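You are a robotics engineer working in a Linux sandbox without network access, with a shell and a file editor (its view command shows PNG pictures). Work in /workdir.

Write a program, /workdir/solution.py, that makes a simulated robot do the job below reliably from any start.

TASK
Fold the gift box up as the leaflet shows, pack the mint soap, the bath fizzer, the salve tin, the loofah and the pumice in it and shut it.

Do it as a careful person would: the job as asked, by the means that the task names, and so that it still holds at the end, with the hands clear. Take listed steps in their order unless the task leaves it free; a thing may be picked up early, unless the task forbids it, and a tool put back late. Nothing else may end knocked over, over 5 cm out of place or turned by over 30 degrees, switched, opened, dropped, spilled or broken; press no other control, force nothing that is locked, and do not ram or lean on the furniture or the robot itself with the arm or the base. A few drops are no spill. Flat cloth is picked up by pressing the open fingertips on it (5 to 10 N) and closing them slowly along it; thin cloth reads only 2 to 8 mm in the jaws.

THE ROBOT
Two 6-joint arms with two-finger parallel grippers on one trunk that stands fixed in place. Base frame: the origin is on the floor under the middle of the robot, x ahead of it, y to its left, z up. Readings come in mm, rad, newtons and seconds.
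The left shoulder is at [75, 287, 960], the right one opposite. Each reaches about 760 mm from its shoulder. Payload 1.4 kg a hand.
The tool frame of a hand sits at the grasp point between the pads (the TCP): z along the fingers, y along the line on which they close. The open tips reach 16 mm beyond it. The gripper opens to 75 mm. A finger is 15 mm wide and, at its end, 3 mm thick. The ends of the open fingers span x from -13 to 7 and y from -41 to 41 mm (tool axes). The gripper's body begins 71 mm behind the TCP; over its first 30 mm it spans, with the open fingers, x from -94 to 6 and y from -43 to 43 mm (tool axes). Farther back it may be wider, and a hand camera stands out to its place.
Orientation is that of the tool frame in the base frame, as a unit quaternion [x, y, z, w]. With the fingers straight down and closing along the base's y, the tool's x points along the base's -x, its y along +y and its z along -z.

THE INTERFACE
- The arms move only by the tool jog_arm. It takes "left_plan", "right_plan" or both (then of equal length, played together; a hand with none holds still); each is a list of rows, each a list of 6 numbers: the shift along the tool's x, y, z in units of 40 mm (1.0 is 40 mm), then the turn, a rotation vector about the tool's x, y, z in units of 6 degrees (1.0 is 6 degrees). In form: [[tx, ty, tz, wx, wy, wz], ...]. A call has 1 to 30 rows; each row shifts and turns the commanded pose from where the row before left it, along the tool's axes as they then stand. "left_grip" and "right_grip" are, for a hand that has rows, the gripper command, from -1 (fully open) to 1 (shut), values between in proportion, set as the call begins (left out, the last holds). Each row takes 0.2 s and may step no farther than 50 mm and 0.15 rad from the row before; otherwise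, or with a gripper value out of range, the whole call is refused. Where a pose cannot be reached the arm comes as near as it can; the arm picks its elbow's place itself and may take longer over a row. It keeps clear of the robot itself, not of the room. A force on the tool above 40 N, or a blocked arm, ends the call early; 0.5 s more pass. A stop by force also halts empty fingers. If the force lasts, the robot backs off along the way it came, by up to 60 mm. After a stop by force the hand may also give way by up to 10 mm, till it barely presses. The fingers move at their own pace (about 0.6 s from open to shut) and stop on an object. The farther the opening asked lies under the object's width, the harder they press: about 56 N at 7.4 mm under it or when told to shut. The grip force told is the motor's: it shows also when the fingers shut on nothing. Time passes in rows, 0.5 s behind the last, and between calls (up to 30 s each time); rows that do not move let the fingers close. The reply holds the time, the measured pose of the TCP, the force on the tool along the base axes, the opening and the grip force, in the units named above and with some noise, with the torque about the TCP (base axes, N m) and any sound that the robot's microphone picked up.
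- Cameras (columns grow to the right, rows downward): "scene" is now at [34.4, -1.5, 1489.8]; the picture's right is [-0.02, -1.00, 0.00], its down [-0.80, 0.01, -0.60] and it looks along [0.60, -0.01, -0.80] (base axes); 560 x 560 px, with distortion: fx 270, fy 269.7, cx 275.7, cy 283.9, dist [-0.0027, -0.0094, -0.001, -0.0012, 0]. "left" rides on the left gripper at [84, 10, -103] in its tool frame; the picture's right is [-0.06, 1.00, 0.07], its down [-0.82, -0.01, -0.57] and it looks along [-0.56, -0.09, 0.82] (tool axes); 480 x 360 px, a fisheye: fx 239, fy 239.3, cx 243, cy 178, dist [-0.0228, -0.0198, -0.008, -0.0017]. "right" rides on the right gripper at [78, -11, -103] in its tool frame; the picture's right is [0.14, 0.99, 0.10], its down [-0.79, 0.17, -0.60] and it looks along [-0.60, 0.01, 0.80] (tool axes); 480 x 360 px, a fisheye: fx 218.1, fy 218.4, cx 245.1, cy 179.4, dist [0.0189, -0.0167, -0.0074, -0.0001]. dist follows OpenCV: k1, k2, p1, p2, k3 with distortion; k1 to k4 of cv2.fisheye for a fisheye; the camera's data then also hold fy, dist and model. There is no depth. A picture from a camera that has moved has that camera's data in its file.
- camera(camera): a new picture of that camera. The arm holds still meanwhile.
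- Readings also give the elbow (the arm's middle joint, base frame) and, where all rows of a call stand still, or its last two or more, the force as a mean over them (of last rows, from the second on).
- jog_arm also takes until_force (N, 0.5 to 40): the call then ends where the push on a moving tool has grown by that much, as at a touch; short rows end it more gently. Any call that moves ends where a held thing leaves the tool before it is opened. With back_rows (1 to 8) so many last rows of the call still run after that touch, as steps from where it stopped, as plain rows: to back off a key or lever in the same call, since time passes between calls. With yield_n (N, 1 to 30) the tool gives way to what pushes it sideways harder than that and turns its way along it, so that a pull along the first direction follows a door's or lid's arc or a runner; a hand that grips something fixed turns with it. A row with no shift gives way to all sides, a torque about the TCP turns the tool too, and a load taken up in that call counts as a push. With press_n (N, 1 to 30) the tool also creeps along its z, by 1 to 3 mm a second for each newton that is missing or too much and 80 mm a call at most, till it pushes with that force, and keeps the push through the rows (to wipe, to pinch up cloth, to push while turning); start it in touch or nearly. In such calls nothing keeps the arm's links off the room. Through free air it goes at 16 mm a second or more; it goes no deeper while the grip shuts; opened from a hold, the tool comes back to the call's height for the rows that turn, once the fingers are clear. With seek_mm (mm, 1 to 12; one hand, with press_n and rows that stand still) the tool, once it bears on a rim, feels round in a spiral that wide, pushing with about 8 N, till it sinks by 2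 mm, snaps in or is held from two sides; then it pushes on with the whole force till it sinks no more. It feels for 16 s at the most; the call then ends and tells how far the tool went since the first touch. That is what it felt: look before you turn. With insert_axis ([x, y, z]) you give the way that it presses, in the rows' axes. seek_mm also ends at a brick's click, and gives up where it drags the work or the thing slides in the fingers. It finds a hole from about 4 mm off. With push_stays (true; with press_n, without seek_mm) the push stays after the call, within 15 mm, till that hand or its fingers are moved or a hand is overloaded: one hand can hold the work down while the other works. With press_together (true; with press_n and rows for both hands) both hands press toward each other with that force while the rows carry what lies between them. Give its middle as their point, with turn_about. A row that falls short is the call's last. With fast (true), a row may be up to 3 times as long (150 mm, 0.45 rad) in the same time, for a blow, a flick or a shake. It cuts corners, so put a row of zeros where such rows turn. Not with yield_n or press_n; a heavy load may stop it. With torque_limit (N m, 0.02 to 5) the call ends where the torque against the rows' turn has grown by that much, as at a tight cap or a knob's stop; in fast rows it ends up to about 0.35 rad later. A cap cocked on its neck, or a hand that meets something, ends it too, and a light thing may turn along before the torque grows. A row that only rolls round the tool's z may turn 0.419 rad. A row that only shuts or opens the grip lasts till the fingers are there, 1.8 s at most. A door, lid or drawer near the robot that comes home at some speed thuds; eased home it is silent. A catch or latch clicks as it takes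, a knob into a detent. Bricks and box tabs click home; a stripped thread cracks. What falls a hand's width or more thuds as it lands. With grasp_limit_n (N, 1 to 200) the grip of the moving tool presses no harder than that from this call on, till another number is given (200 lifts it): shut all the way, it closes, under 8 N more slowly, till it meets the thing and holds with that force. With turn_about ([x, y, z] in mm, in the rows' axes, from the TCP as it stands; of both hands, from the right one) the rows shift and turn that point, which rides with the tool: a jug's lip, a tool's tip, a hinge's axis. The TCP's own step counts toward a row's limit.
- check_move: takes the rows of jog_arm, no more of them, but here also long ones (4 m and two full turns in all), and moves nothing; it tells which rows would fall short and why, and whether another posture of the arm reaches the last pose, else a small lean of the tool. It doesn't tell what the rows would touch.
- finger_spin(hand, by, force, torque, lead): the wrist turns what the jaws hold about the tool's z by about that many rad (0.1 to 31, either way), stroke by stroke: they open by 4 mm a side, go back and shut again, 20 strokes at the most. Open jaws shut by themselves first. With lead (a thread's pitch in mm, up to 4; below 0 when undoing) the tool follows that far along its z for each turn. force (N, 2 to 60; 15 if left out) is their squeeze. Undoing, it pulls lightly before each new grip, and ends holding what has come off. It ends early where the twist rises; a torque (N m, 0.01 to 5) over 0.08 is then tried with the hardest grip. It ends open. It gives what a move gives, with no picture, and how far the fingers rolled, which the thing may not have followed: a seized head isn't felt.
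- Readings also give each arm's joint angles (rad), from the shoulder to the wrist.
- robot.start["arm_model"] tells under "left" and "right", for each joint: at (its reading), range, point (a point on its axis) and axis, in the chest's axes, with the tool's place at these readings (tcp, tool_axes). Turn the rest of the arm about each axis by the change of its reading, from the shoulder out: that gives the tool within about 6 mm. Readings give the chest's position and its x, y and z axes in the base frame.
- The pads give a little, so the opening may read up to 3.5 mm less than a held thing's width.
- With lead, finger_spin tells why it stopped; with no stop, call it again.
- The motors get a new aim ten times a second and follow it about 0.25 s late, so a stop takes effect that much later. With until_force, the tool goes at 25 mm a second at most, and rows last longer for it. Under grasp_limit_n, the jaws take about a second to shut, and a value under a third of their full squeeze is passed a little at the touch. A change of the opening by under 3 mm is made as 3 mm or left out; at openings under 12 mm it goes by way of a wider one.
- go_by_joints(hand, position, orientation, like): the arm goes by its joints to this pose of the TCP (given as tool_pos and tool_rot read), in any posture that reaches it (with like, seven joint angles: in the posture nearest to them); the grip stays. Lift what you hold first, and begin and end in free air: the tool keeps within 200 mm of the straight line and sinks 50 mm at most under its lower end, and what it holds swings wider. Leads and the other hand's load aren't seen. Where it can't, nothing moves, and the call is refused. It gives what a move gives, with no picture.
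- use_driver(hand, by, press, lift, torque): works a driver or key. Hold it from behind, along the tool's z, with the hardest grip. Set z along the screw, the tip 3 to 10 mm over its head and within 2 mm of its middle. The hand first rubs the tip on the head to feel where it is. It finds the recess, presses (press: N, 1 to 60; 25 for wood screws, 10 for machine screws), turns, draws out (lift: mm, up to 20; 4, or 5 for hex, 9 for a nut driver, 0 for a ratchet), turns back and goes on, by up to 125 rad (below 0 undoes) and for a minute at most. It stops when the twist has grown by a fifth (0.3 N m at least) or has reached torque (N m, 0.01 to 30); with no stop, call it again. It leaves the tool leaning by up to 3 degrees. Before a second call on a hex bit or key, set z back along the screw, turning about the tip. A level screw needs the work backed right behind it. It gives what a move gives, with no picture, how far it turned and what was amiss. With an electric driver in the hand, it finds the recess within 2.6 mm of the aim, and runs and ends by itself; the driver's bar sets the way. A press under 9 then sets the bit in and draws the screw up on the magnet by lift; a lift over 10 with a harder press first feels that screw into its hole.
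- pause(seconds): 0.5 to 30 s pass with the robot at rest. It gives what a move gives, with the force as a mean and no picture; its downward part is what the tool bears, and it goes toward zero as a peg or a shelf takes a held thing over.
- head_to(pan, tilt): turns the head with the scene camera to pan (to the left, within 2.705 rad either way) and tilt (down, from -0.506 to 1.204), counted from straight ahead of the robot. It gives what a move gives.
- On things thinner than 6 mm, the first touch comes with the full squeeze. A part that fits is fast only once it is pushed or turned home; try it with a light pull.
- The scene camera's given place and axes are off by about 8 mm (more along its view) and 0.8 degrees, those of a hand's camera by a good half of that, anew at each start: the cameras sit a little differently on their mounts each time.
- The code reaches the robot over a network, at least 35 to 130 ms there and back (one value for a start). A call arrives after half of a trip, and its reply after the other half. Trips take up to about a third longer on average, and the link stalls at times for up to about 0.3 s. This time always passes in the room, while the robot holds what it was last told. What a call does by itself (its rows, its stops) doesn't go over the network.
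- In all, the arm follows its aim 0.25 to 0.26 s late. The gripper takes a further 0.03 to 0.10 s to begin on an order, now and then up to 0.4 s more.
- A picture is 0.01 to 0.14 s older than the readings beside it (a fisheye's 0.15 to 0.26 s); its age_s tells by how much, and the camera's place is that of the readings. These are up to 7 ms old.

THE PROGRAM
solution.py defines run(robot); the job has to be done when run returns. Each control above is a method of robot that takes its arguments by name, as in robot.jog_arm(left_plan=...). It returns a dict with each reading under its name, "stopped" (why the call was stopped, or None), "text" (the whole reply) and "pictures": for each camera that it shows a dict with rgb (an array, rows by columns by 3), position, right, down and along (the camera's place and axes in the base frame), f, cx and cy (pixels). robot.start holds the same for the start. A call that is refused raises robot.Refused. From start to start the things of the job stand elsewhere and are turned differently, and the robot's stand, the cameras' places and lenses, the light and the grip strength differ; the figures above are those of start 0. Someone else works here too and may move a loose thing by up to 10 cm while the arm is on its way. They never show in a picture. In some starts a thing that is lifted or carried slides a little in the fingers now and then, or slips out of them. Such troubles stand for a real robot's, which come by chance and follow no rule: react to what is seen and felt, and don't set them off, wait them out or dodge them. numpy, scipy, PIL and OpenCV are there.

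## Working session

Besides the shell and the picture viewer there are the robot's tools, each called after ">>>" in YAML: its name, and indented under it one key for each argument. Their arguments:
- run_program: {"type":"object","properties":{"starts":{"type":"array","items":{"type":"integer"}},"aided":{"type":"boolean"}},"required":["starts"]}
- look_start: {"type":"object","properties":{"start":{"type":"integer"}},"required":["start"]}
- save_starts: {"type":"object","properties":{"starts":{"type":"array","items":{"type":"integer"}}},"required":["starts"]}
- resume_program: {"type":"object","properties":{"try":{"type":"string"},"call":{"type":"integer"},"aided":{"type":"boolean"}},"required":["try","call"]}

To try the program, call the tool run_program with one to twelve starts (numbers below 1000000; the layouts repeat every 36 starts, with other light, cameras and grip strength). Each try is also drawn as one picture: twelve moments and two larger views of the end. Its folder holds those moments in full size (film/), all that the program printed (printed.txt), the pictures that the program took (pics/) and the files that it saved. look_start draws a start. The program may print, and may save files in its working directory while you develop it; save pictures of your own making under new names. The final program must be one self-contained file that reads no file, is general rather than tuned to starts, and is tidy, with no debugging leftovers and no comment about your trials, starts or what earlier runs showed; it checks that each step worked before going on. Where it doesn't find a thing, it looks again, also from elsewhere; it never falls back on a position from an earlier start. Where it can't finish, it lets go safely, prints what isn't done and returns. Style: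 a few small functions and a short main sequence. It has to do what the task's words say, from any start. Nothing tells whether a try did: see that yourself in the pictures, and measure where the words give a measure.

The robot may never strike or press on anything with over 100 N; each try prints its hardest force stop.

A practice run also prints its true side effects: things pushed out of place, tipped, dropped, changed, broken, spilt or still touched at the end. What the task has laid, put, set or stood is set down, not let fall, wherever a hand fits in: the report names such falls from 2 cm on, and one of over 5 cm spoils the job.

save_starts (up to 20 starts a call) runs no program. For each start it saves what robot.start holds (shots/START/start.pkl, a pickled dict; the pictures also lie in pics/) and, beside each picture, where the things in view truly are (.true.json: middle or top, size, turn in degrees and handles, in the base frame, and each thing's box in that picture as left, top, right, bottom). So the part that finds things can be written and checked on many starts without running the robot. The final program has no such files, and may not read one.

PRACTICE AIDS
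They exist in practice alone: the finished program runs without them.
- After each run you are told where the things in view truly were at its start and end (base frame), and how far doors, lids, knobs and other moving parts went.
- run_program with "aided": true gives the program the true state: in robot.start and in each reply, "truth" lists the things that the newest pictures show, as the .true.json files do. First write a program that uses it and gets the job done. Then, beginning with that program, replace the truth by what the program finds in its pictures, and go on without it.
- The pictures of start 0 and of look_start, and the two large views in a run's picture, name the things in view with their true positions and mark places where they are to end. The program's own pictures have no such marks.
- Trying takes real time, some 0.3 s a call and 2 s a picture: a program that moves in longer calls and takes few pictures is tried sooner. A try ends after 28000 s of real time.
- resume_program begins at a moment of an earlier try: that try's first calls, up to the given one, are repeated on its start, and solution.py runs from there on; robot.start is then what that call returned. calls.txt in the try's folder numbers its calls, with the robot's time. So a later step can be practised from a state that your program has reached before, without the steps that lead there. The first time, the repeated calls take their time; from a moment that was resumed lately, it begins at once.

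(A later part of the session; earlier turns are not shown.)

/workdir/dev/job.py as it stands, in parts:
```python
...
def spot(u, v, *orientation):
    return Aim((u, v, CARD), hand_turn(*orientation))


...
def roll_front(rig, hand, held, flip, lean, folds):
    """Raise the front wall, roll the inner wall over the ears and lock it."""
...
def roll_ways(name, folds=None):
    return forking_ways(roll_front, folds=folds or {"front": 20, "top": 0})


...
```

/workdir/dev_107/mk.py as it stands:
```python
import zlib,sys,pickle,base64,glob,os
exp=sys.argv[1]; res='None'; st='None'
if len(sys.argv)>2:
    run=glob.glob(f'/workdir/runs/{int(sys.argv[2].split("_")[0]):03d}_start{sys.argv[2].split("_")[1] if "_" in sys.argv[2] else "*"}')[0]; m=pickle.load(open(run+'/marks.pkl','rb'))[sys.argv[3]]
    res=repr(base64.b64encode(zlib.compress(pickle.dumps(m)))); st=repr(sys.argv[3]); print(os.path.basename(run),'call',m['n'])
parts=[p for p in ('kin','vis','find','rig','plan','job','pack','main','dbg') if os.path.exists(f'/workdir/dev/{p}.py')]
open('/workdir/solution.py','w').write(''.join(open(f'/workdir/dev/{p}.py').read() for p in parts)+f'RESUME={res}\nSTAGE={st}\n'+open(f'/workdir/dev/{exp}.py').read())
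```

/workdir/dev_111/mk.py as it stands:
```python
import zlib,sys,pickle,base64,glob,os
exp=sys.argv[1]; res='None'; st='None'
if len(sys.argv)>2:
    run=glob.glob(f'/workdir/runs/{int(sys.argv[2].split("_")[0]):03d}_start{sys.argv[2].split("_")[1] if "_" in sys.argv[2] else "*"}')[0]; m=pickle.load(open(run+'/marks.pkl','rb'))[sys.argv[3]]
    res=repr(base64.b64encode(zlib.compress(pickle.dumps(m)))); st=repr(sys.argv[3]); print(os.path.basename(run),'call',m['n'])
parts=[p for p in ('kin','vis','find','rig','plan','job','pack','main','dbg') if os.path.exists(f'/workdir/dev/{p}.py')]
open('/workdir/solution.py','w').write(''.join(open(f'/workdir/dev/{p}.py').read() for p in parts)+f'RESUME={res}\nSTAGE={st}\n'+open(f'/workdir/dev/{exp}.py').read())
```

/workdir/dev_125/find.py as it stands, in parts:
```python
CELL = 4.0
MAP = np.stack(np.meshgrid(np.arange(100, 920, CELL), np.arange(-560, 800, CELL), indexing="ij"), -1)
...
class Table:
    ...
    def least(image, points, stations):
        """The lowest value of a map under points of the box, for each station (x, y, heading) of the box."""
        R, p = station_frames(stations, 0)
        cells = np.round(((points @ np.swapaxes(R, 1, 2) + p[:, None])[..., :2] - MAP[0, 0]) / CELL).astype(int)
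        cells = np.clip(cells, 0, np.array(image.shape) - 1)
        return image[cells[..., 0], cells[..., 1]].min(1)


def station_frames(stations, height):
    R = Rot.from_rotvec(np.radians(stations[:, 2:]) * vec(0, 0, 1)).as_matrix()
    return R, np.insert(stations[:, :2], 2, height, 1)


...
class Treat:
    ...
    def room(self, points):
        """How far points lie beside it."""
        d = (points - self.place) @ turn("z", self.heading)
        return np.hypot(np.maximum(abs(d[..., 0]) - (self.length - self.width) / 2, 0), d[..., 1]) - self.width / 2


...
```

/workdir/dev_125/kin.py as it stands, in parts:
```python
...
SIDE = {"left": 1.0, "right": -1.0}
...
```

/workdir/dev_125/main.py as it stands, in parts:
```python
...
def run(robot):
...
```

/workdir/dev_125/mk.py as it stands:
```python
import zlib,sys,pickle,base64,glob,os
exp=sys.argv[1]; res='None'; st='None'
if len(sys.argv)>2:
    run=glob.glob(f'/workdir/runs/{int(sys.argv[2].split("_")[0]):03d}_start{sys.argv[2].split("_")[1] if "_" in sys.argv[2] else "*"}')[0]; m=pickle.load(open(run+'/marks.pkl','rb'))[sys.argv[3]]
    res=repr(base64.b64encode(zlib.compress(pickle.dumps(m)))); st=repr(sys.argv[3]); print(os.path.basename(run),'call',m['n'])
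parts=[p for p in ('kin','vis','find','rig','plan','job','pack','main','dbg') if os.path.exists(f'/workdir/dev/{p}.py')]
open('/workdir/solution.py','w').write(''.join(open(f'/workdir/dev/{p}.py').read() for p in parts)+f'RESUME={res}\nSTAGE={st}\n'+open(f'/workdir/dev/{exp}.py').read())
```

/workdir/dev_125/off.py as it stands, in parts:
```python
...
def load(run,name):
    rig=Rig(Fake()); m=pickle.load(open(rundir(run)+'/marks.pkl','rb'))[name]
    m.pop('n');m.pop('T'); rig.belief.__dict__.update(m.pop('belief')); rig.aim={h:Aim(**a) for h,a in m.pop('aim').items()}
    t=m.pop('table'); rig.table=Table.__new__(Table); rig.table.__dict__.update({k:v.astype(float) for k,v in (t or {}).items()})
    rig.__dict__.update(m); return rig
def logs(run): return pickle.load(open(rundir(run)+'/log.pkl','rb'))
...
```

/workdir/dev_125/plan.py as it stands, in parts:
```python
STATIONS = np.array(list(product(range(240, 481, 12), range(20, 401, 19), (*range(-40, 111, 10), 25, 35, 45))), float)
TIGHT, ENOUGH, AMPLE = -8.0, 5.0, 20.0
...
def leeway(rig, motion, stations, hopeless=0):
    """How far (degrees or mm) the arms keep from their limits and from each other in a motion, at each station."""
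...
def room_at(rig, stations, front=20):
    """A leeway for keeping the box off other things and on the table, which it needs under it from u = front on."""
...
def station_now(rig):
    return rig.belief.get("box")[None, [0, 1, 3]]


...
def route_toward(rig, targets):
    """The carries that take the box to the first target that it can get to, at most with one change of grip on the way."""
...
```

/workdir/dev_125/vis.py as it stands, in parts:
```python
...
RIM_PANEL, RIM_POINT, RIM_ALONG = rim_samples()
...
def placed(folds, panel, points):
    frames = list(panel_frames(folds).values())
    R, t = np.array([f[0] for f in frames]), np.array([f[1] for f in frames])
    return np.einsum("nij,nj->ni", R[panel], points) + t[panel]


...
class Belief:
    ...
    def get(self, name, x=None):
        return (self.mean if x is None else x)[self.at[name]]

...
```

>>> run_program:
  starts: [3600,7598,12243,19985,31362,43315]

```text
start 3600: the program ran to its end; ended at 1389 s after 910 calls; force stops 0; side effects: none; picture: runs/125_start3600/film.png
truly, at the start (base frame, mm): gift box middle [422.0, 148.0, 744.0], turned -59.0 degrees; mint soap middle [589.0, -46.0, 763.0], turned -141.0 degrees; gift box inside top [423.0, 149.0, 745.0], turned -59.0 degrees; bath fizzer middle [509.0, -97.0, 763.0], turned -143.0 degrees; salve tin middle [536.0, -184.0, 763.0], turned -26.0 degrees; loofah middle [595.0, -113.0, 764.0]; pumice middle [451.0, -149.0, 762.0], turned 83.0 degrees; gift box left front ear middle [272.0, 200.0, 744.0], turned to -0.0 degrees (shut 90.0, open 0.0); gift box front wall middle [334.0, 96.0, 744.0], turned to -0.0 degrees (shut 90.0, open 0.0); gift box wall top middle [310.0, 82.0, 744.0], turned to -0.0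 degrees (shut 90.0, open 0.0); gift box inner wall middle [287.0, 68.0, 744.0], turned to -0.0 degrees (shut 90.0, open 0.0); gift box left side middle [360.0, 252.0, 744.0], turned to 0.0 degrees (shut 90.0, open 0.0); gift box right front ear middle [395.0, -8.0, 744.0], turned to -0.0 degrees (shut 90.0, open 0.0); treats board middle [534.0, -125.0, 747.0], turned -63.0 degrees; gift box left back ear middle [447.0, 303.0, 744.0], turned to 0.0 degrees (shut 90.0, open 0.0); gift box back wall middle [509.0, 199.0, 744.0], turned to -0.0 degrees (shut 90.0, open 0.0)
truly, at the end (base frame, mm): gift box middle [350.0, 74.0, 744.0], turned -11.0 degrees; mint soap middle [346.0, 43.0, 757.0], turned 170.0 degrees; gift box inside top [351.0, 76.0, 745.0], turned -11.0 degrees; bath fizzer middle [377.0, 102.0, 756.0], turned 163.0 degrees; salve tin middle [312.0, 118.0, 756.0], turned 53.0 degrees; loofah middle [298.0, 68.0, 757.0]; pumice middle [399.0, 39.0, 756.0], turned 135.0 degrees; gift box left back ear middle [296.0, 159.0, 768.0], turned to 89.4 degrees (shut 90.0, open 0.0)
truly, parts that move: gift box left front ear turns from 90 (shut) to 0 (open) degrees: -0 at the start, -27.8 to 151.8 on the way, 89.6 at the end; gift box front wall turns from 90 (shut) to 0 (open) degrees: -0 at the start, -0 to 90.6 on the way, 89.4 at the end; gift box wall top turns from 90 (shut) to 0 (open) degrees: -0 at the start, -0.2 to 97.4 on the way, 93.1 at the end; gift box inner wall turns from 90 (shut) to 0 (open) degrees: -0 at the start, -0 to 105 on the way, 86.1 at the end; gift box left side turns from 90 (shut) to 0 (open) degrees: 0 at the start, 0 to 148 on the way, 89.7 at the end; gift box right front ear turns from 90 (shut) to 0 (open) degrees: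 -0 at the start, -27.8 to 152.7 on the way, 89.6 at the end; gift box left back ear turns from 90 (shut) to 0 (open) degrees: 0 at the start, -27.8 to 163.8 on the way, 89.4 at the end; gift box back wall turns from 90 (shut) to 0 (open) degrees: -0 at the start, -1.3 to 84.2 on the way, 84 at the end

start 7598: the program ran to its end; ended at 1228 s after 808 calls; force stops 0; side effects: none; picture: runs/125_start7598/film.png
truly, at the start (base frame, mm): gift box middle [379.0, 145.0, 742.0], turned -111.0 degrees; mint soap middle [353.0, -230.0, 760.0], turned 152.0 degrees; gift box inside top [380.0, 144.0, 744.0], turned -111.0 degrees; bath fizzer middle [297.0, -160.0, 761.0], turned 50.0 degrees; salve tin middle [320.0, -274.0, 761.0], turned 171.0 degrees; loofah middle [273.0, -221.0, 762.0]; pumice middle [221.0, -177.0, 760.0], turned 79.0 degrees; treats board middle [277.0, -213.0, 745.0], turned -114.0 degrees; gift box right front ear middle [239.0, 69.0, 742.0], turned to -0.0 degrees (shut 90.0, open 0.0); gift box right side middle [334.0, 32.0, 742.0], turned to 0.0 degrees (shut 90.0, open 0.0); gift box front wall middle [284.0, 182.0, 742.0], turned to -0.0 degrees (shut 90.0, open 0.0); gift box right back ear middle [428.0, -5.0, 742.0], turned to 0.0 degrees (shut 90.0, open 0.0); gift box wall top middle [258.0, 192.0, 742.0], turned to -0.0 degrees (shut 90.0, open 0.0); gift box inner wall middle [233.0, 202.0, 742.0], turned to -0.0 degrees (shut 90.0, open 0.0); gift box back wall middle [473.0, 107.0, 742.0], turned to -0.0 degrees (shut 90.0, open 0.0); gift box right lid wing middle [525.0, -32.0, 742.0], turned to 0.0 degrees (shut 90.0, open 0.0)
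truly, at the end (base frame, mm): gift box middle [360.0, 68.0, 742.0], turned -12.0 degrees; mint soap middle [408.0, 25.0, 754.0], turned -60.0 degrees; gift box inside top [360.0, 69.0, 744.0], turned -12.0 degrees; bath fizzer middle [318.0, 126.0, 755.0], turned -68.0 degrees; salve tin middle [382.0, 102.0, 755.0], turned 66.0 degrees; loofah middle [302.0, 54.0, 756.0]; treats board middle [277.0, -213.0, 745.0], turned -114.0 degrees; gift box left back ear middle [309.0, 154.0, 766.0], turned to 89.5 degrees (shut 90.0, open 0.0)
truly, parts that move: gift box right front ear turns from 90 (shut) to 0 (open) degrees: -0 at the start, -26.4 to 155.4 on the way, 89.6 at the end; gift box right side turns from 90 (shut) to 0 (open) degrees: 0 at the start, 0 to 147.2 on the way, 90.5 at the end; gift box front wall turns from 90 (shut) to 0 (open) degrees: -0 at the start, -0 to 90.9 on the way, 89.4 at the end; gift box right back ear turns from 90 (shut) to 0 (open) degrees: 0 at the start, -26.8 to 157.3 on the way, 88.1 at the end; gift box wall top turns from 90 (shut) to 0 (open) degrees: -0 at the start, -0 to 97.9 on the way, 89.9 at the end; gift box inner wall turns from 90 (shut) to 0 (open) degrees: -0 at the start, -0 to 108.4 on the way, 89.3 at the end; gift box back wall turns from 90 (shut) to 0 (open) degrees: -0 at the start, -1.4 to 89 on the way, 88.5 at the end; gift box right lid wing turns from 90 (shut) to 0 (open) degrees: 0 at the start, 0 to 156.1 on the way, 92.4 at the end

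start 12243: the program ran to its end; ended at 1214 s after 787 calls; force stops 0; side effects: none; picture: runs/125_start12243/film.png
truly, at the start (base frame, mm): gift box middle [349.0, 164.0, 751.0], turned -93.0 degrees; mint soap middle [293.0, -120.0, 769.0], turned -58.0 degrees; gift box inside top [350.0, 164.0, 753.0], turned -93.0 degrees; bath fizzer middle [351.0, -84.0, 770.0], turned 64.0 degrees; salve tin middle [330.0, -213.0, 768.0], turned 44.0 degrees; loofah middle [383.0, -174.0, 770.0]; pumice middle [418.0, -235.0, 769.0], turned -6.0 degrees; gift box right side middle [341.0, 43.0, 751.0], turned to 0.0 degrees (shut 90.0, open 0.0); treats board middle [363.0, -175.0, 754.0], turned 37.0 degrees; gift box right front ear middle [239.0, 50.0, 751.0], turned to -0.0 degrees (shut 90.0, open 0.0); gift box front wall middle [248.0, 170.0, 751.0], turned to -0.0 degrees (shut 90.0, open 0.0); gift box wall top middle [220.0, 172.0, 751.0], turned to -0.0 degrees (shut 90.0, open 0.0); gift box right back ear middle [442.0, 37.0, 751.0], turned to 0.0 degrees (shut 90.0, open 0.0); gift box back wall middle [450.0, 158.0, 751.0], turned to -0.0 degrees (shut 90.0, open 0.0); gift box inner wall middle [192.0, 174.0, 751.0], turned to -0.0 degrees (shut 90.0, open 0.0); gift box left side middle [356.0, 285.0, 751.0], turned to 0.0 degrees (shut 90.0, open 0.0)
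truly, at the end (base frame, mm): gift box middle [355.0, 86.0, 751.0], turned -12.0 degrees; mint soap middle [400.0, 50.0, 763.0], turned -40.0 degrees; gift box inside top [355.0, 88.0, 753.0], turned -12.0 degrees; bath fizzer middle [353.0, 63.0, 764.0], turned 51.0 degrees; salve tin middle [381.0, 112.0, 763.0], turned -13.0 degrees; loofah middle [321.0, 120.0, 765.0]; pumice middle [298.0, 72.0, 764.0], turned 22.0 degrees; treats board middle [363.0, -175.0, 754.0], turned 37.0 degrees; gift box left back ear middle [304.0, 172.0, 775.0], turned to 89.5 degrees (shut 90.0, open 0.0); gift box back wall middle [371.0, 162.0, 776.0], turned to 87.5 degrees (shut 90.0, open 0.0)
truly, parts that move: gift box right side turns from 90 (shut) to 0 (open) degrees: 0 at the start, 0 to 149.1 on the way, 90.4 at the end; gift box right front ear turns from 90 (shut) to 0 (open) degrees: -0 at the start, -31.9 to 157.1 on the way, 89.6 at the end; gift box front wall turns from 90 (shut) to 0 (open) degrees: -0 at the start, -0.5 to 90.9 on the way, 89.4 at the end; gift box wall top turns from 90 (shut) to 0 (open) degrees: -0 at the start, -0.2 to 98 on the way, 91.3 at the end; gift box right back ear turns from 90 (shut) to 0 (open) degrees: 0 at the start, -32.4 to 163.8 on the way, 91.7 at the end; gift box back wall turns from 90 (shut) to 0 (open) degrees: -0 at the start, -1.4 to 90.6 on the way, 87.5 at the end; gift box inner wall turns from 90 (shut) to 0 (open) degrees: -0 at the start, -0 to 109.6 on the way, 87.9 at the end; gift box left side turns from 90 (shut) to 0 (open) degrees: 0 at the start, 0 to 148.7 on the way, 91.5 at the end

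start 19985: the program ran to its end; ended at 688 s after 417 calls; force stops 1, the hardest at 52 N; side effects: none; picture: runs/125_start19985/film.png
truly, at the start (base frame, mm): gift box middle [275.0, 277.0, 739.0], turned -4.0 degrees; mint soap middle [224.0, -80.0, 756.0], turned 29.0 degrees; gift box inside top [275.0, 279.0, 740.0], turned -4.0 degrees; bath fizzer middle [299.0, -81.0, 757.0], turned 23.0 degrees; salve tin middle [287.0, -11.0, 756.0], turned -37.0 degrees; loofah middle [221.0, -18.0, 759.0]; pumice middle [358.0, -37.0, 757.0], turned 7.0 degrees; treats board middle [290.0, -31.0, 742.0], turned 94.0 degrees; gift box right side middle [396.0, 270.0, 739.0], turned to 0.0 degrees (shut 90.0, open 0.0); gift box right back ear middle [402.0, 370.0, 739.0], turned to 0.0 degrees (shut 90.0, open 0.0); gift box right front ear middle [389.0, 167.0, 739.0], turned to -0.0 degrees (shut 90.0, open 0.0); gift box inner wall middle [265.0, 121.0, 739.0], turned to -0.0 degrees (shut 90.0, open 0.0); gift box back wall middle [281.0, 378.0, 739.0], turned to -0.0 degrees (shut 90.0, open 0.0); gift box front wall middle [269.0, 176.0, 739.0], turned to -0.0 degrees (shut 90.0, open 0.0); gift box wall top middle [267.0, 148.0, 739.0], turned to -0.0 degrees (shut 90.0, open 0.0); gift box right lid wing middle [398.0, 470.0, 739.0], turned to 0.0 degrees (shut 90.0, open 0.0)
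truly, at the end (base frame, mm): gift box middle [445.0, 279.0, 739.0], turned -1.0 degrees; mint soap middle [224.0, -80.0, 756.0], turned 29.0 degrees; gift box inside top [445.0, 281.0, 740.0], turned -1.0 degrees; bath fizzer middle [299.0, -81.0, 757.0], turned 23.0 degrees; salve tin middle [287.0, -11.0, 756.0], turned -37.0 degrees; loofah middle [221.0, -18.0, 759.0]; pumice middle [358.0, -37.0, 757.0], turned 7.0 degrees; gift box left lid wing middle [337.0, 481.0, 739.0], turned to 0.1 degrees (shut 90.0, open 0.0); gift box lid flap middle [449.0, 568.0, 739.0], turned to 0.2 degrees (shut 90.0, open 0.0); gift box lid middle [448.0, 476.0, 739.0], turned to -0.0 degrees (shut 90.0, open 0.0); gift box left back ear middle [374.0, 357.0, 766.0], turned to 82.4 degrees (shut 90.0, open 0.0); gift box back wall middle [446.0, 380.0, 739.0], turned to -0.0 degrees (shut 90.0, open 0.0); gift box left side middle [346.0, 280.0, 763.0], turned to 83.4 degrees (shut 90.0, open 0.0); gift box right lid wing middle [558.0, 478.0, 739.0], turned to 1.2 degrees (shut 90.0, open 0.0); gift box right back ear middle [515.0, 351.0, 763.0], turned to 89.7 degrees (shut 90.0, open 0.0); gift box left front ear middle [373.0, 201.0, 766.0], turned to 79.2 degrees (shut 90.0, open 0.0)
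truly, parts that move: gift box right side turns from 90 (shut) to 0 (open) degrees: 0 at the start, 0 to 152.2 on the way, 90 at the end; gift box right back ear turns from 90 (shut) to 0 (open) degrees: 0 at the start, -45 to 157.9 on the way, 89.7 at the end; gift box right front ear turns from 90 (shut) to 0 (open) degrees: -0 at the start, -44.6 to 153.7 on the way, 86.8 at the end; gift box inner wall turns from 90 (shut) to 0 (open) degrees: -0 at the start, -0 to 6.1 on the way, 1.4 at the end; gift box back wall turns from 90 (shut) to 0 (open) degrees: -0 at the start, -1.4 to 1.8 on the way, -0 at the end; gift box front wall turns from 90 (shut) to 0 (open) degrees: -0 at the start, -0.5 to 32.1 on the way, 15.7 at the end; gift box wall top turns from 90 (shut) to 0 (open) degrees: -0 at the start, -0.2 to 7.6 on the way, 1.3 at the end; gift box right lid wing turns from 90 (shut) to 0 (open) degrees: 0 at the start, 0 to 1.2 on the way, 1.2 at the end
Not done, as there is no room to work on the box: roll the inner wall over, press the tabs home, fold the wings, fold the flap, crease the back wall, pack the treats, shut the lid.

start 31362: the program ran to its end; ended at 1391 s after 877 calls; force stops 0; side effects: none; picture: runs/125_start31362/film.png
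truly, at the start (base frame, mm): gift box middle [385.0, 301.0, 732.0], turned -51.0 degrees; mint soap middle [546.0, 33.0, 751.0], turned -23.0 degrees; gift box inside top [386.0, 302.0, 734.0], turned -51.0 degrees; bath fizzer middle [612.0, 45.0, 752.0], turned -101.0 degrees; salve tin middle [496.0, -38.0, 751.0], turned -172.0 degrees; loofah middle [597.0, -48.0, 753.0]; pumice middle [532.0, -116.0, 751.0], turned -6.0 degrees; gift box inner wall middle [263.0, 203.0, 732.0], turned to -0.0 degrees (shut 90.0, open 0.0); gift box wall top middle [285.0, 220.0, 732.0], turned to -0.0 degrees (shut 90.0, open 0.0); gift box front wall middle [306.0, 237.0, 732.0], turned to -0.0 degrees (shut 90.0, open 0.0); gift box right front ear middle [382.0, 143.0, 732.0], turned to -0.0 degrees (shut 90.0, open 0.0); gift box left front ear middle [229.0, 331.0, 732.0], turned to -0.0 degrees (shut 90.0, open 0.0); gift box right side middle [461.0, 207.0, 732.0], turned to 0.0 degrees (shut 90.0, open 0.0); gift box left side middle [309.0, 395.0, 732.0], turned to 0.0 degrees (shut 90.0, open 0.0); gift box back wall middle [464.0, 365.0, 732.0], turned to -0.0 degrees (shut 90.0, open 0.0); gift box right back ear middle [539.0, 271.0, 732.0], turned to 0.0 degrees (shut 90.0, open 0.0)
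truly, at the end (base frame, mm): gift box middle [355.0, 85.0, 732.0], turned -12.0 degrees; mint soap middle [391.0, 54.0, 745.0], turned -19.0 degrees; gift box inside top [355.0, 87.0, 734.0], turned -12.0 degrees; salve tin middle [305.0, 129.0, 744.0], turned 12.0 degrees; loofah middle [403.0, 113.0, 746.0]; pumice middle [301.0, 75.0, 744.0], turned 13.0 degrees; gift box left back ear middle [303.0, 171.0, 756.0], turned to 89.5 degrees (shut 90.0, open 0.0)
truly, parts that move: gift box inner wall turns from 90 (shut) to 0 (open) degrees: -0 at the start, -0 to 110.1 on the way, 89.5 at the end; gift box wall top turns from 90 (shut) to 0 (open) degrees: -0 at the start, -0.2 to 98 on the way, 89.6 at the end; gift box front wall turns from 90 (shut) to 0 (open) degrees: -0 at the start, -0 to 90.6 on the way, 89.4 at the end; gift box right front ear turns from 90 (shut) to 0 (open) degrees: -0 at the start, -36 to 149.9 on the way, 89.6 at the end; gift box left front ear turns from 90 (shut) to 0 (open) degrees: -0 at the start, -27.8 to 154.3 on the way, 89.6 at the end; gift box right side turns from 90 (shut) to 0 (open) degrees: 0 at the start, 0 to 150.1 on the way, 90.7 at the end; gift box left side turns from 90 (shut) to 0 (open) degrees: 0 at the start, 0 to 148.2 on the way, 91.5 at the end; gift box back wall turns from 90 (shut) to 0 (open) degrees: -0 at the start, -1.4 to 90.5 on the way, 87.5 at the end

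start 43315: the program ran to its end; ended at 1245 s after 834 calls; force stops 0; side effects: none; picture: runs/125_start43315/film.png
truly, at the start (base frame, mm): gift box middle [358.0, 343.0, 747.0], turned -76.0 degrees; mint soap middle [372.0, 74.0, 764.0], turned 19.0 degrees; gift box inside top [359.0, 344.0, 748.0], turned -76.0 degrees; bath fizzer middle [480.0, 27.0, 765.0], turned -118.0 degrees; salve tin middle [456.0, 83.0, 764.0], turned 66.0 degrees; loofah middle [397.0, 4.0, 766.0]; pumice middle [442.0, -61.0, 765.0], turned 137.0 degrees; gift box right front ear middle [287.0, 202.0, 747.0], turned to -0.0 degrees (shut 90.0, open 0.0); gift box front wall middle [259.0, 320.0, 747.0], turned to -0.0 degrees (shut 90.0, open 0.0); gift box right side middle [386.0, 226.0, 747.0], turned to 0.0 degrees (shut 90.0, open 0.0); gift box wall top middle [232.0, 313.0, 747.0], turned to -0.0 degrees (shut 90.0, open 0.0); gift box inner wall middle [206.0, 307.0, 747.0], turned to -0.0 degrees (shut 90.0, open 0.0); gift box right back ear middle [484.0, 249.0, 747.0], turned to 0.0 degrees (shut 90.0, open 0.0); gift box back wall middle [456.0, 367.0, 747.0], turned to -0.0 degrees (shut 90.0, open 0.0); gift box left front ear middle [230.0, 437.0, 747.0], turned to -0.0 degrees (shut 90.0, open 0.0); gift box left side middle [329.0, 461.0, 747.0], turned to 0.0 degrees (shut 90.0, open 0.0)
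truly, at the end (base frame, mm): gift box middle [358.0, 230.0, 747.0], turned -2.0 degrees; mint soap middle [304.0, 202.0, 758.0], turned 26.0 degrees; gift box inside top [358.0, 232.0, 748.0], turned -2.0 degrees; bath fizzer middle [405.0, 270.0, 759.0], turned 62.0 degrees; salve tin middle [350.0, 230.0, 758.0], turned 65.0 degrees; loofah middle [404.0, 200.0, 760.0]; pumice middle [314.0, 273.0, 759.0], turned 70.0 degrees; gift box left back ear middle [292.0, 306.0, 770.0], turned to 89.5 degrees (shut 90.0, open 0.0); gift box back wall middle [360.0, 307.0, 771.0], turned to 87.6 degrees (shut 90.0, open 0.0); gift box right back ear middle [429.0, 301.0, 771.0], turned to 89.4 degrees (shut 90.0, open 0.0); gift box left lid wing middle [267.0, 238.0, 774.0], turned to 92.3 degrees (shut 90.0, open 0.0); gift box left side middle [262.0, 233.0, 771.0], turned to 91.5 degrees (shut 90.0, open 0.0); gift box lid middle [358.0, 237.0, 793.0], turned to 94.5 degrees (shut 90.0, open 0.0); gift box right lid wing middle [449.0, 231.0, 774.0], turned to 92.8 degrees (shut 90.0, open 0.0); gift box right side middle [454.0, 227.0, 771.0], turned to 90.0 degrees (shut 90.0, open 0.0); gift box wall top middle [355.0, 156.0, 795.0], turned to 93.8 degrees (shut 90.0, open 0.0)
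truly, parts that move: gift box right front ear turns from 90 (shut) to 0 (open) degrees: -0 at the start, -28 to 155.8 on the way, 89.6 at the end; gift box front wall turns from 90 (shut) to 0 (open) degrees: -0 at the start, -0.6 to 90.6 on the way, 89.4 at the end; gift box right side turns from 90 (shut) to 0 (open) degrees: 0 at the start, 0 to 148.3 on the way, 90 at the end; gift box wall top turns from 90 (shut) to 0 (open) degrees: -0 at the start, -0 to 97.1 on the way, 93.8 at the end; gift box inner wall turns from 90 (shut) to 0 (open) degrees: -0 at the start, -0 to 108.9 on the way, 85.4 at the end; gift box right back ear turns from 90 (shut) to 0 (open) degrees: 0 at the start, -28.5 to 168.3 on the way, 89.4 at the end; gift box back wall turns from 90 (shut) to 0 (open) degrees: -0 at the start, -1.3 to 87.7 on the way, 87.6 at the end; gift box left front ear turns from 90 (shut) to 0 (open) degrees: -0 at the start, -28.3 to 150.4 on the way, 89.6 at the end
```

```bash
cd /workdir && dev/E 125; cat runs/125_start19985/printed.txt; grep -n -i "stop" runs/125_start19985/calls.txt | head; ls runs | grep -E "start(5|41|77|113)$"
```

```text
Not done, as there is no room to work on the box: roll the inner wall over, press the tabs home, fold the wings, fold the flap, crease the back wall, pack the treats, shut the lid.
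097_start5
098_start5
099_start5
100_start5
101_start5
103_start41
104_start41
105_start41
108_start77
109_start113
```

View /tmp/a.png

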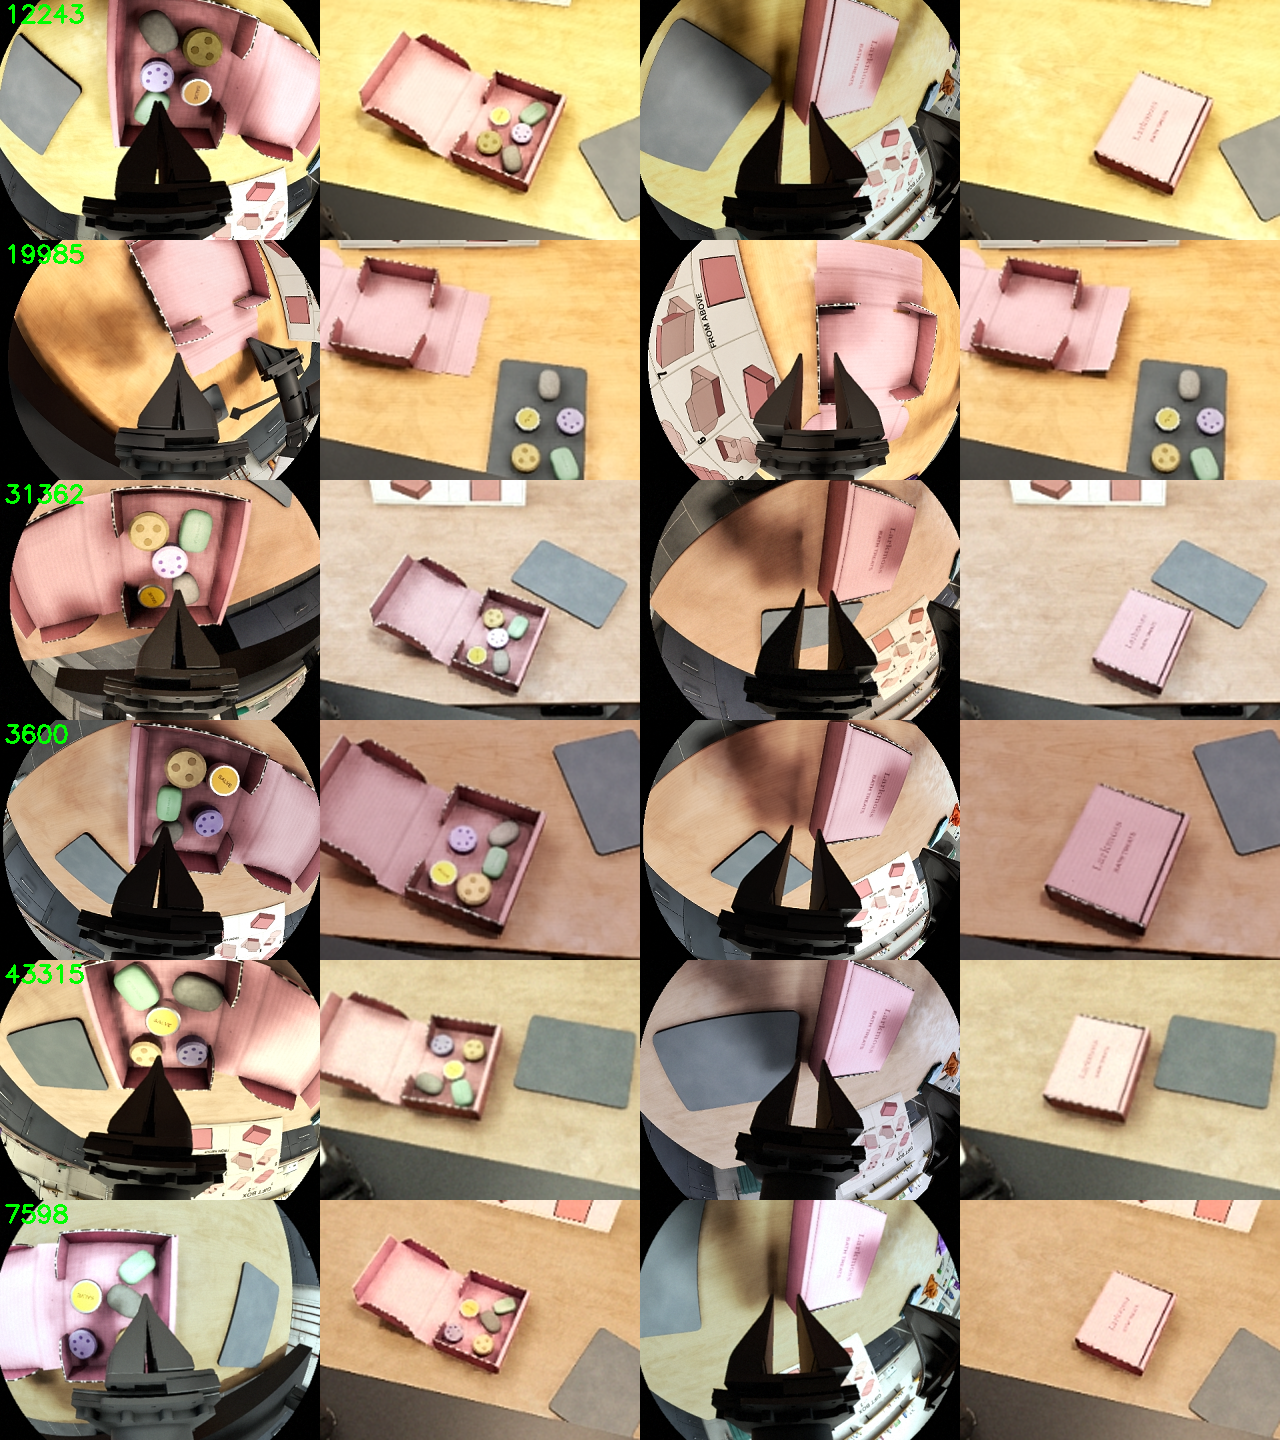

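```bash
cd /workdir && python3 dev/mk.py e1 && cat runs/109_start113/log.txt | grep -v "^$" | cut -c1-150 | head -40; sed -n '/^class Table/,/^def /p' dev/find.py
```

```text
box [278 280 737  86] 
27 lift L rs > rs=9 
44 lift L rs > rs=12/17 
61 lift L 12 rs >  
79 lift L 12 rs > rs=18/22 
96 scoop L rs   !! 106  row 6 (left hand): the force on the tool passed its limit at 5 
RECOVER stopped in row 6 (left ha rs=49/20 
113 lift L 22 rs > rs=49/44 
130 scoop L 12 rs > rs=62 
150 carry lr [288 324  60] >  
167 bend L 10 rs > rs=90 rfe=-20/-14 rbe=-21 
185 carry lr [384 362  70] >  
202 lift L ls > ls=18 
219 lift L ls > ls=28 
236 scoop L ls > ls=63 
256 carry ll [384 400  60] >  
273 bend L -10 ls > ls=87 lfe=-11 lbe=-12/-15 rbe=-21 
294 tuck L lbe 25 > lbe=90/100 rfe=-20 
317 carry lr [324 324 100] >  
335 tuck L rfe 100 > rfe=87/92 
358 tuck L rbe 50 > rbe=90/96 
381 carry lr [288 210 -10] >  
398 carry ll [300 381 -30] >  
416 tuck L lfe 130 > lfe=76/82 
439 carry lr [252 172  10] >  
456 carry lr [324 400  50] > rs=90/94 
473 tip L front > front=22 ls=82/88 
491 carry ll [348 229  50] > front=17/24 ls=88 
508 roll R 20 ~~ 541 click, click > front=90 top=83 inner=96 lfe=90 rs=90 
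552 carry ll [240 153  10] > lbe=86/98 
569 carry lr [264 210   0] > ls=91 
586 lift L lw > lw=23 
603 lift L lw > lw=34 
622 scoop L lw > lw=65 
642 bend L -10 lw > lw=93 
661 lift L rw > rw=23 
678 scoop L rw > rw=66 
702 bend L -10 rw > rw=94 
721 lift L flap > flap=22/26 
738 carry ll [264 172   0] >  
class Table:
    """What a scene picture tells of the room round the box: the table's top, the things on it and the treats' board."""

    def __init__(self, belief, view):
        x, y, height, heading = belief.get("box")
        colours = from_above(belief, view, MAP, height)
        box = self.mask(box_outlines(belief, view), (x, y, heading))
        wood, things = bare_wood(colours, box)
        self.board = None
        self.find_board(belief, view)
        things &= (cv2.erode(hull(wood), disc(4)) > 0) | (MAP[..., 0] > 450)
        things = binary_fill_holes(cv2.morphologyEx(things, cv2.MORPH_OPEN, disc(2))) | self.mask([BOARD], self.board)
        top = hull(wood | self.mask([vec(*PANELS["floor"][3])], (x, y, heading)))
        self.inside, self.clear = depth_in(top), depth_in(1 - things) - depth_in(things)

    def find_board(self, belief, view):
        """The board is the dark oblong under the treats, or near where it last lay."""
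        level = belief.get("box")[2] + BOARD_HEIGHT
        if self.board is None:
            treats = spot_treats(belief, view, vec(420, -60, level), 380, 2)[:TREAT_COUNT]
            self.board = np.median([treat.place for treat in treats], 0)
        near = np.linalg.norm(MAP - self.board[:2], axis=-1) < 115
        self.board, _ = best_match(255 - from_above(belief, view, MAP, level)[..., 0], [BOARD], range(0, 180, 3), near)

    @staticmethod
    def mask(outlines, place):
        return drawn(outlines, MAP.shape[:2], (vec(*place[:2]) - MAP[0, 0]) / CELL, place[2])

    @staticmethod
    def least(image, points, stations):
        """The lowest value of a map under points of the box, for each station (x, y, heading) of the box."""
        R, p = station_frames(stations, 0)
        cells = np.round(((points @ np.swapaxes(R, 1, 2) + p[:, None])[..., :2] - MAP[0, 0]) / CELL).astype(int)
        cells = np.clip(cells, 0, np.array(image.shape) - 1)
        return image[cells[..., 0], cells[..., 1]].min(1)


def station_frames(stations, height):
```

>>> run_program:
  starts: [19985]
  aided: true

```text
start 19985: the program ran to its end; ended at 668 s after 406 calls; force stops 1, the hardest at 52 N; side effects: none; picture: runs/126_start19985/film.png
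truly, at the start (base frame, mm): gift box middle [275.0, 277.0, 739.0], turned -4.0 degrees; mint soap middle [224.0, -80.0, 756.0], turned 29.0 degrees; gift box inside top [275.0, 279.0, 740.0], turned -4.0 degrees; bath fizzer middle [299.0, -81.0, 757.0], turned 23.0 degrees; salve tin middle [287.0, -11.0, 756.0], turned -37.0 degrees; loofah middle [221.0, -18.0, 759.0]; pumice middle [358.0, -37.0, 757.0], turned 7.0 degrees; treats board middle [290.0, -31.0, 742.0], turned 94.0 degrees; gift box right side middle [396.0, 270.0, 739.0], turned to 0.0 degrees (shut 90.0, open 0.0); gift box right back ear middle [402.0, 370.0, 739.0], turned to 0.0 degrees (shut 90.0, open 0.0); gift box right front ear middle [389.0, 167.0, 739.0], turned to -0.0 degrees (shut 90.0, open 0.0); gift box inner wall middle [265.0, 121.0, 739.0], turned to -0.0 degrees (shut 90.0, open 0.0); gift box back wall middle [281.0, 378.0, 739.0], turned to -0.0 degrees (shut 90.0, open 0.0); gift box front wall middle [269.0, 176.0, 739.0], turned to -0.0 degrees (shut 90.0, open 0.0); gift box wall top middle [267.0, 148.0, 739.0], turned to -0.0 degrees (shut 90.0, open 0.0); gift box right lid wing middle [398.0, 470.0, 739.0], turned to 0.0 degrees (shut 90.0, open 0.0)
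truly, at the end (base frame, mm): gift box middle [325.0, 358.0, 739.0], turned 11.0 degrees; mint soap middle [224.0, -80.0, 756.0], turned 29.0 degrees; gift box inside top [325.0, 359.0, 740.0], turned 11.0 degrees; bath fizzer middle [299.0, -81.0, 757.0], turned 23.0 degrees; salve tin middle [287.0, -11.0, 756.0], turned -37.0 degrees; loofah middle [221.0, -18.0, 759.0]; pumice middle [358.0, -37.0, 757.0], turned 7.0 degrees; gift box lid middle [287.0, 551.0, 739.0], turned to -0.0 degrees (shut 90.0, open 0.0); gift box left lid wing middle [178.0, 533.0, 739.0], turned to 0.1 degrees (shut 90.0, open 0.0); gift box lid flap middle [269.0, 641.0, 739.0], turned to 0.0 degrees (shut 90.0, open 0.0); gift box left back ear middle [240.0, 420.0, 765.0], turned to 80.2 degrees (shut 90.0, open 0.0); gift box back wall middle [305.0, 457.0, 739.0], turned to 0.0 degrees (shut 90.0, open 0.0); gift box right back ear middle [379.0, 440.0, 763.0], turned to 96.0 degrees (shut 90.0, open 0.0); gift box right lid wing middle [395.0, 576.0, 739.0], turned to 0.3 degrees (shut 90.0, open 0.0); gift box left side middle [229.0, 339.0, 763.0], turned to 86.6 degrees (shut 90.0, open 0.0); gift box right side middle [419.0, 376.0, 763.0], turned to 91.0 degrees (shut 90.0, open 0.0)
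truly, parts that move: gift box right side turns from 90 (shut) to 0 (open) degrees: 0 at the start, 0 to 152.1 on the way, 91 at the end; gift box right back ear turns from 90 (shut) to 0 (open) degrees: 0 at the start, -44.6 to 169.6 on the way, 96 at the end; gift box right front ear turns from 90 (shut) to 0 (open) degrees: -0 at the start, -44.1 to 150.5 on the way, 85.2 at the end; gift box inner wall turns from 90 (shut) to 0 (open) degrees: -0 at the start, -0 to 4.3 on the way, 1.4 at the end; gift box back wall turns from 90 (shut) to 0 (open) degrees: -0 at the start, -1.4 to 0.6 on the way, 0 at the end; gift box front wall turns from 90 (shut) to 0 (open) degrees: -0 at the start, -0.8 to 35.4 on the way, 15.3 at the end; gift box wall top turns from 90 (shut) to 0 (open) degrees: -0 at the start, -0.2 to 5.9 on the way, 1.3 at the end; gift box right lid wing turns from 90 (shut) to 0 (open) degrees: 0 at the start, 0 to 0.3 on the way, 0.3 at the end
```

```bash
cd /workdir && cat runs/126_start19985/log.txt | cut -c1-170
```

```text
box [275 276 738  86] 
27 lift L rs > rs=16 
44 lift L rs > rs=21/25 
61 scoop L rs   !! 71  row 6 (left hand): the force on the tool passed its limit at 5 
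RECOVER stopped in row 6 (left ha rs=49 
78 scoop L 12 rs > rs=65 
98 carry lr [288 324  60] >  
116 bend L 10 rs > rs=90 rfe=-22/-13 rbe=-23 
135 carry lr [384 362  70] > rfe=-22/-16 
153 lift L ls > ls=18 
170 lift L ls > ls=27 
187 scoop L ls > ls=63 
207 carry ll [372 400  50] >  
224 bend L -10 ls > ls=88 lfe=-13 lbe=-13 rbe=-23 
243 carry ll [408 400  70] >  
261 tuck L lbe 50 > lbe=80/88 
284 carry ll [444 248  90] >  
302 tuck L lfe 160 > lfe=82 
325 carry ll [324 362 100] >  
342 tuck L rfe 100 > rfe=86 
365 tuck L rbe 85 > rbe=97 
388 tip L front > front=15 
END there is no room to work on the box 
```

```bash
cd /workdir && dev/T 126_19985 61-77 388-406; cat > /tmp/r5.py <<'E'
exec(open('/workdir/dev/off.py').read())
def show(run,mk):
    rig=load(run,mk); L=logs(run)
    if run.startswith('126'): rig.belief.mean=L[-2]['after'].copy()
    folds=rig.belief.folds(); print(run,rig.belief.get('box'),{k:round(v) for k,v in folds.items()})
    ways=roll_ways('front',folds)
    lee=np.array([leeway(rig,w,STATIONS,TIGHT) for w in ways]); best=lee.max(0); room=room_at(rig,STATIONS,-72)
    rim = placed(rig.belief.folds(), RIM_PANEL[::3], RIM_POINT[::3]); clear=rig.table.least(rig.table.clear, rim, STATIONS)
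    sc=np.minimum(best,room)
    for k in np.argsort(-sc)[:8]: print(STATIONS[k],'lee %.1f room %.1f clear %.0f'%(best[k],room[k],clear[k]),lee[:,k].argmax())
    print((sc>0).sum(),'stations')
    r=route_toward(rig,STATIONS[np.argsort(-sc)[:3]]); print([(l[0],l[1],l[3]) for l in r])
    im=np.dstack([np.clip(rig.table.clear*3+128,0,255),np.clip(rig.table.inside*3+128,0,255),255*(rig.table.clear<0)]).astype(np.uint8)
    for st,c in ((station_now(rig)[0],(0,0,0)),(STATIONS[np.argmax(sc)],(0,0,255))):
        R,p=station_frames(st[None],0)
        for q in ((rim@R[0].T+p[0])[:,:2]-MAP[0,0])/CELL: im[int(q[0]),int(q[1])]=c
    return cv2.resize(im[:160,80:][::-1,::-1],None,fx=2.6,fy=2.6,interpolation=cv2.INTER_NEAREST)
cv2.imwrite('/tmp/a.png',np.hstack([show('126_19985','388'),show('109_113','491')]))
E
python3 /tmp/r5.py
```

```text
62 l 0,-92,73 d 2,2,1 F 0,3,0 w75  [ 2 0 -1] 0.4
66 l 0,-92,36 d 0,-1,3 F 0,0,2 w75  [ 2 1 -1] 0.6
67 l 0,-92,36 d 0,1,0 F 0,-1,1 w75  
68 l 0,-92,10 d 1,1,2 F 1,3,1 w56  
69 l 0,-92,5 d 1,-9,12 F -1,-1,11 w15 rs=37 [ 4 19 -1] -0.4
73 l 2,-72,150 d 4,2,-6 F 0,-1,-2 w23 rs=49 [11 34 -1] -4.4
74 l 280,36,202 d 2,2,-7 F -5,3,-2 w23  
75 r -755,-77,202 d 0,-1,1 F -2,-4,2 w75  
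389 l -25,-96,110 d 1,0,2 F 1,2,-1 w38  [ 0 -1 0] 0.3
393 l -25,-97,60 d 2,0,3 F 0,0,1 w38  [ 2 -2 0] -0.0
394 l -25,-97,60 d 0,0,0 F 1,-1,1 w38  
395 l -25,-97,4 d 0,-1,4 F 0,0,1 w38  
397 l -45,-97,48 d -5,0,3 F 2,3,2 w2 inner=4 front=35 top=6 [-26 -2 64] -0.0 tilt46
399 l -25,-97,4 d -2,-1,5 F -1,1,3 w2 inner=1 front=18 top=1 [-2 -3 0] -0.0
401 l -25,-97,110 d -1,-1,-4 F -1,2,-1 w30 front=15 [-1 2 0] -0.0
404 l 212,37,203 d -2,-2,-3 F 1,-2,0 w30 ls=87 
126_19985 [323.9 355.3 737.4 101.4] {'front': 16, 'top': 0, 'inner': 0, 'back': 0, 'lid': 0, 'flap': 0, 'left side': 88, 'left front ear': 82, 'left back ear': 88, 'left wing': 0, 'right side': 92, 'right front ear': 86, 'right back ear': 100, 'right wing': 0}
[456.  39. -20.] lee 20.0 room 0.0 clear -79 15
[396.  58.   0.] lee 13.8 room 0.0 clear -91 0
[396.  58. -10.] lee 15.0 room 0.0 clear -88 3
[360.  96.  35.] lee 14.5 room 0.0 clear -88 16
[360.  96.  25.] lee 6.9 room 0.0 clear -88 22
[360. 115.  50.] lee 4.6 room 0.0 clear -88 11
[360. 115.  40.] lee 12.0 room 0.0 clear -85 17
[360. 115.  30.] lee 10.0 room 0.0 clear -86 22
0 stations
[('left', 'right', array([456.,  39., -20.]))]
109_113 [326.5 391.8 736.7  49.7] {'front': 22, 'top': 0, 'inner': 0, 'back': 0, 'lid': 0, 'flap': 0, 'left side': 88, 'left front ear': 81, 'left back ear': 99, 'left wing': 0, 'right side': 93, 'right front ear': 92, 'right back ear': 96, 'right wing': 0}
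[348. 229.  50.] lee 6.6 room 0.7 clear -21 11
[396.  20.   0.] lee 16.2 room 0.0 clear -91 0
[456. 172.  35.] lee 1.5 room 0.0 clear -120 22
[456. 134.  10.] lee 20.0 room 0.0 clear -120 9
[456. 172.  30.] lee 2.2 room 0.0 clear -120 9
[456. 172.  20.] lee 20.0 room 0.0 clear -120 15
[456. 172.  10.] lee 20.0 room 0.0 clear -120 9
[396. 286.   0.] lee 11.1 room 0.0 clear -115 21
1 stations
[('left', 'left', array([348., 229.,  50.]))]
```

View /tmp/a.png

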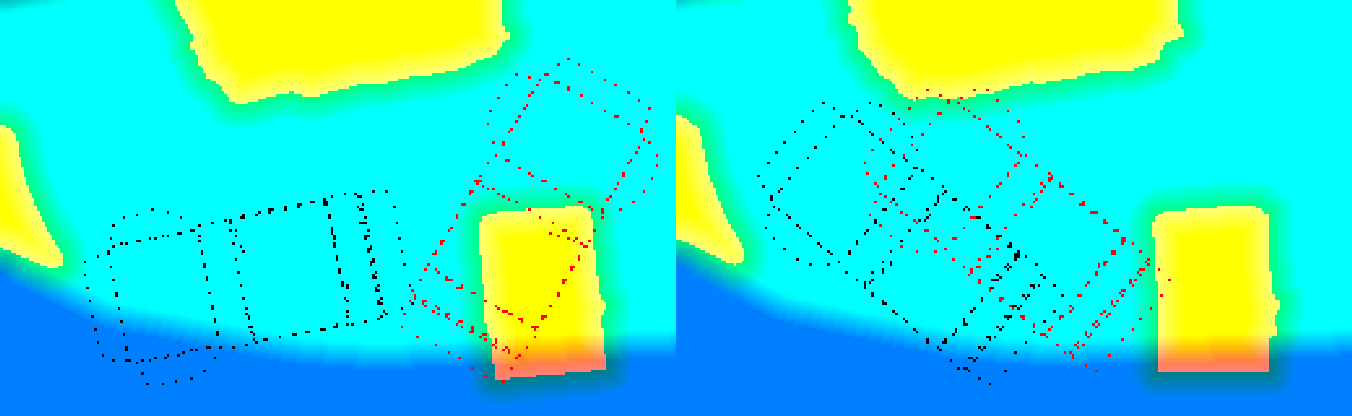

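```bash
cd /workdir && nproc && cat > /tmp/r6.py <<'E'
exec(open('/workdir/dev/off.py').read())
from multiprocessing import Pool
rig=load('126_19985','388'); rig.belief.mean=logs('126_19985')[-2]['after'].copy()
folds=rig.belief.folds(); room=room_at(rig,STATIONS,-72); S=STATIONS[room>=7]
print(len(S),'free stations; headings',np.unique(S[:,2],return_counts=True))
class Solo(Rehearsal):
    pass
def solo(hand,flip,lean):
    def m(r):
        roll_front(r,hand,spot(25,0),flip,lean,folds)
        r.scenes=[{h:a for h,a in s.items() if h==hand} for s in r.scenes]
    return leeway(rig,m,S,TIGHT)
for hand,flip,lean in product(SIDE,(1,-1),(-10,0,10,20,27,33)):
    l=solo(hand,flip,lean); k=np.argsort(-l)[:3]
    print(hand,flip,lean,(l>5).sum(),'%.1f'%l.max(),S[k].astype(int).tolist(),(S[l>5].min(0),S[l>5].max(0)) if (l>5).any() else '')
E
python3 /tmp/r6.py
```

```text
2
894 free stations; headings (array([-40., -30., -20., -10.,   0.,  10.,  20.,  25.,  30.,  35.,  40.,  45.,  50.,  60.,  70.,  80.,  90., 100., 110.]), array([ 17,  14,  10,  19,  25,  19,  14,   7,   8,  17,  15,  25,  37,  59,  90, 106, 141, 138, 133]))
left 1 -10 301 20.0 [[456, 400, 80], [456, 400, 70], [456, 381, 90]] (array([312., 248.,  60.]), array([468., 400., 110.]))
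left 1 0 308 20.0 [[468, 343, 90], [468, 324, 90], [456, 400, 100]] (array([324., 248.,  60.]), array([480., 400., 110.]))
left 1 10 287 20.0 [[360, 381, 110], [396, 267, 110], [396, 286, 90]] (array([324., 229.,  60.]), array([480., 400., 110.]))
left 1 20 19 20.0 [[468, 248, 110], [468, 267, 110], [468, 286, 110]] (array([456., 191., 110.]), array([480., 381., 110.]))
left 1 27 11 20.0 [[480, 210, 110], [480, 229, 110], [480, 191, 110]] (array([468., 172., 110.]), array([480., 305., 110.]))
left 1 33 11 20.0 [[480, 210, 110], [480, 191, 110], [480, 229, 110]] (array([468., 172., 110.]), array([480., 305., 110.]))
left -1 -10 0 -9.1 [[288, 343, 70], [288, 267, 70], [288, 305, 70]] 
left -1 0 0 -9.1 [[288, 286, 70], [288, 267, 70], [288, 362, 70]] 
left -1 10 0 -9.1 [[288, 381, 70], [288, 362, 70], [288, 286, 70]] 
left -1 20 0 -9.1 [[288, 305, 70], [288, 267, 70], [288, 286, 70]] 
left -1 27 0 -9.1 [[288, 324, 70], [288, 381, 70], [288, 362, 70]] 
left -1 33 0 -9.1 [[288, 343, 70], [288, 362, 70], [288, 381, 70]] 
right 1 -10 0 -8.3 [[360, 267, 80], [288, 381, 70], [288, 362, 70]] 
right 1 0 0 -9.0 [[384, 248, 90], [288, 381, 70], [288, 362, 70]] 
right 1 10 0 -8.2 [[384, 267, 100], [348, 362, 110], [408, 324, 100]] 
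right 1 20 1 9.0 [[480, 172, 110], [468, 191, 110], [336, 267, 110]] (array([480., 172., 110.]), array([480., 172., 110.]))
right 1 27 5 20.0 [[480, 172, 110], [480, 191, 110], [468, 191, 110]] (array([468., 172., 110.]), array([480., 210., 110.]))
right 1 33 8 20.0 [[480, 210, 110], [480, 191, 110], [480, 172, 110]] (array([468., 172., 110.]), array([480., 248., 110.]))
right -1 -10 0 -9.1 [[288, 286, 70], [288, 267, 70], [288, 324, 70]] 
right -1 0 0 -9.1 [[288, 286, 70], [288, 305, 70], [288, 267, 70]] 
right -1 10 0 -9.1 [[288, 267, 70], [288, 343, 70], [288, 362, 70]] 
right -1 20 0 -9.1 [[288, 362, 70], [288, 381, 70], [288, 324, 70]] 
right -1 27 0 -8.7 [[324, 267, 50], [288, 267, 70], [288, 305, 70]] 
right -1 33 0 -9.1 [[288, 324, 70], [288, 305, 70], [288, 362, 70]] 
```

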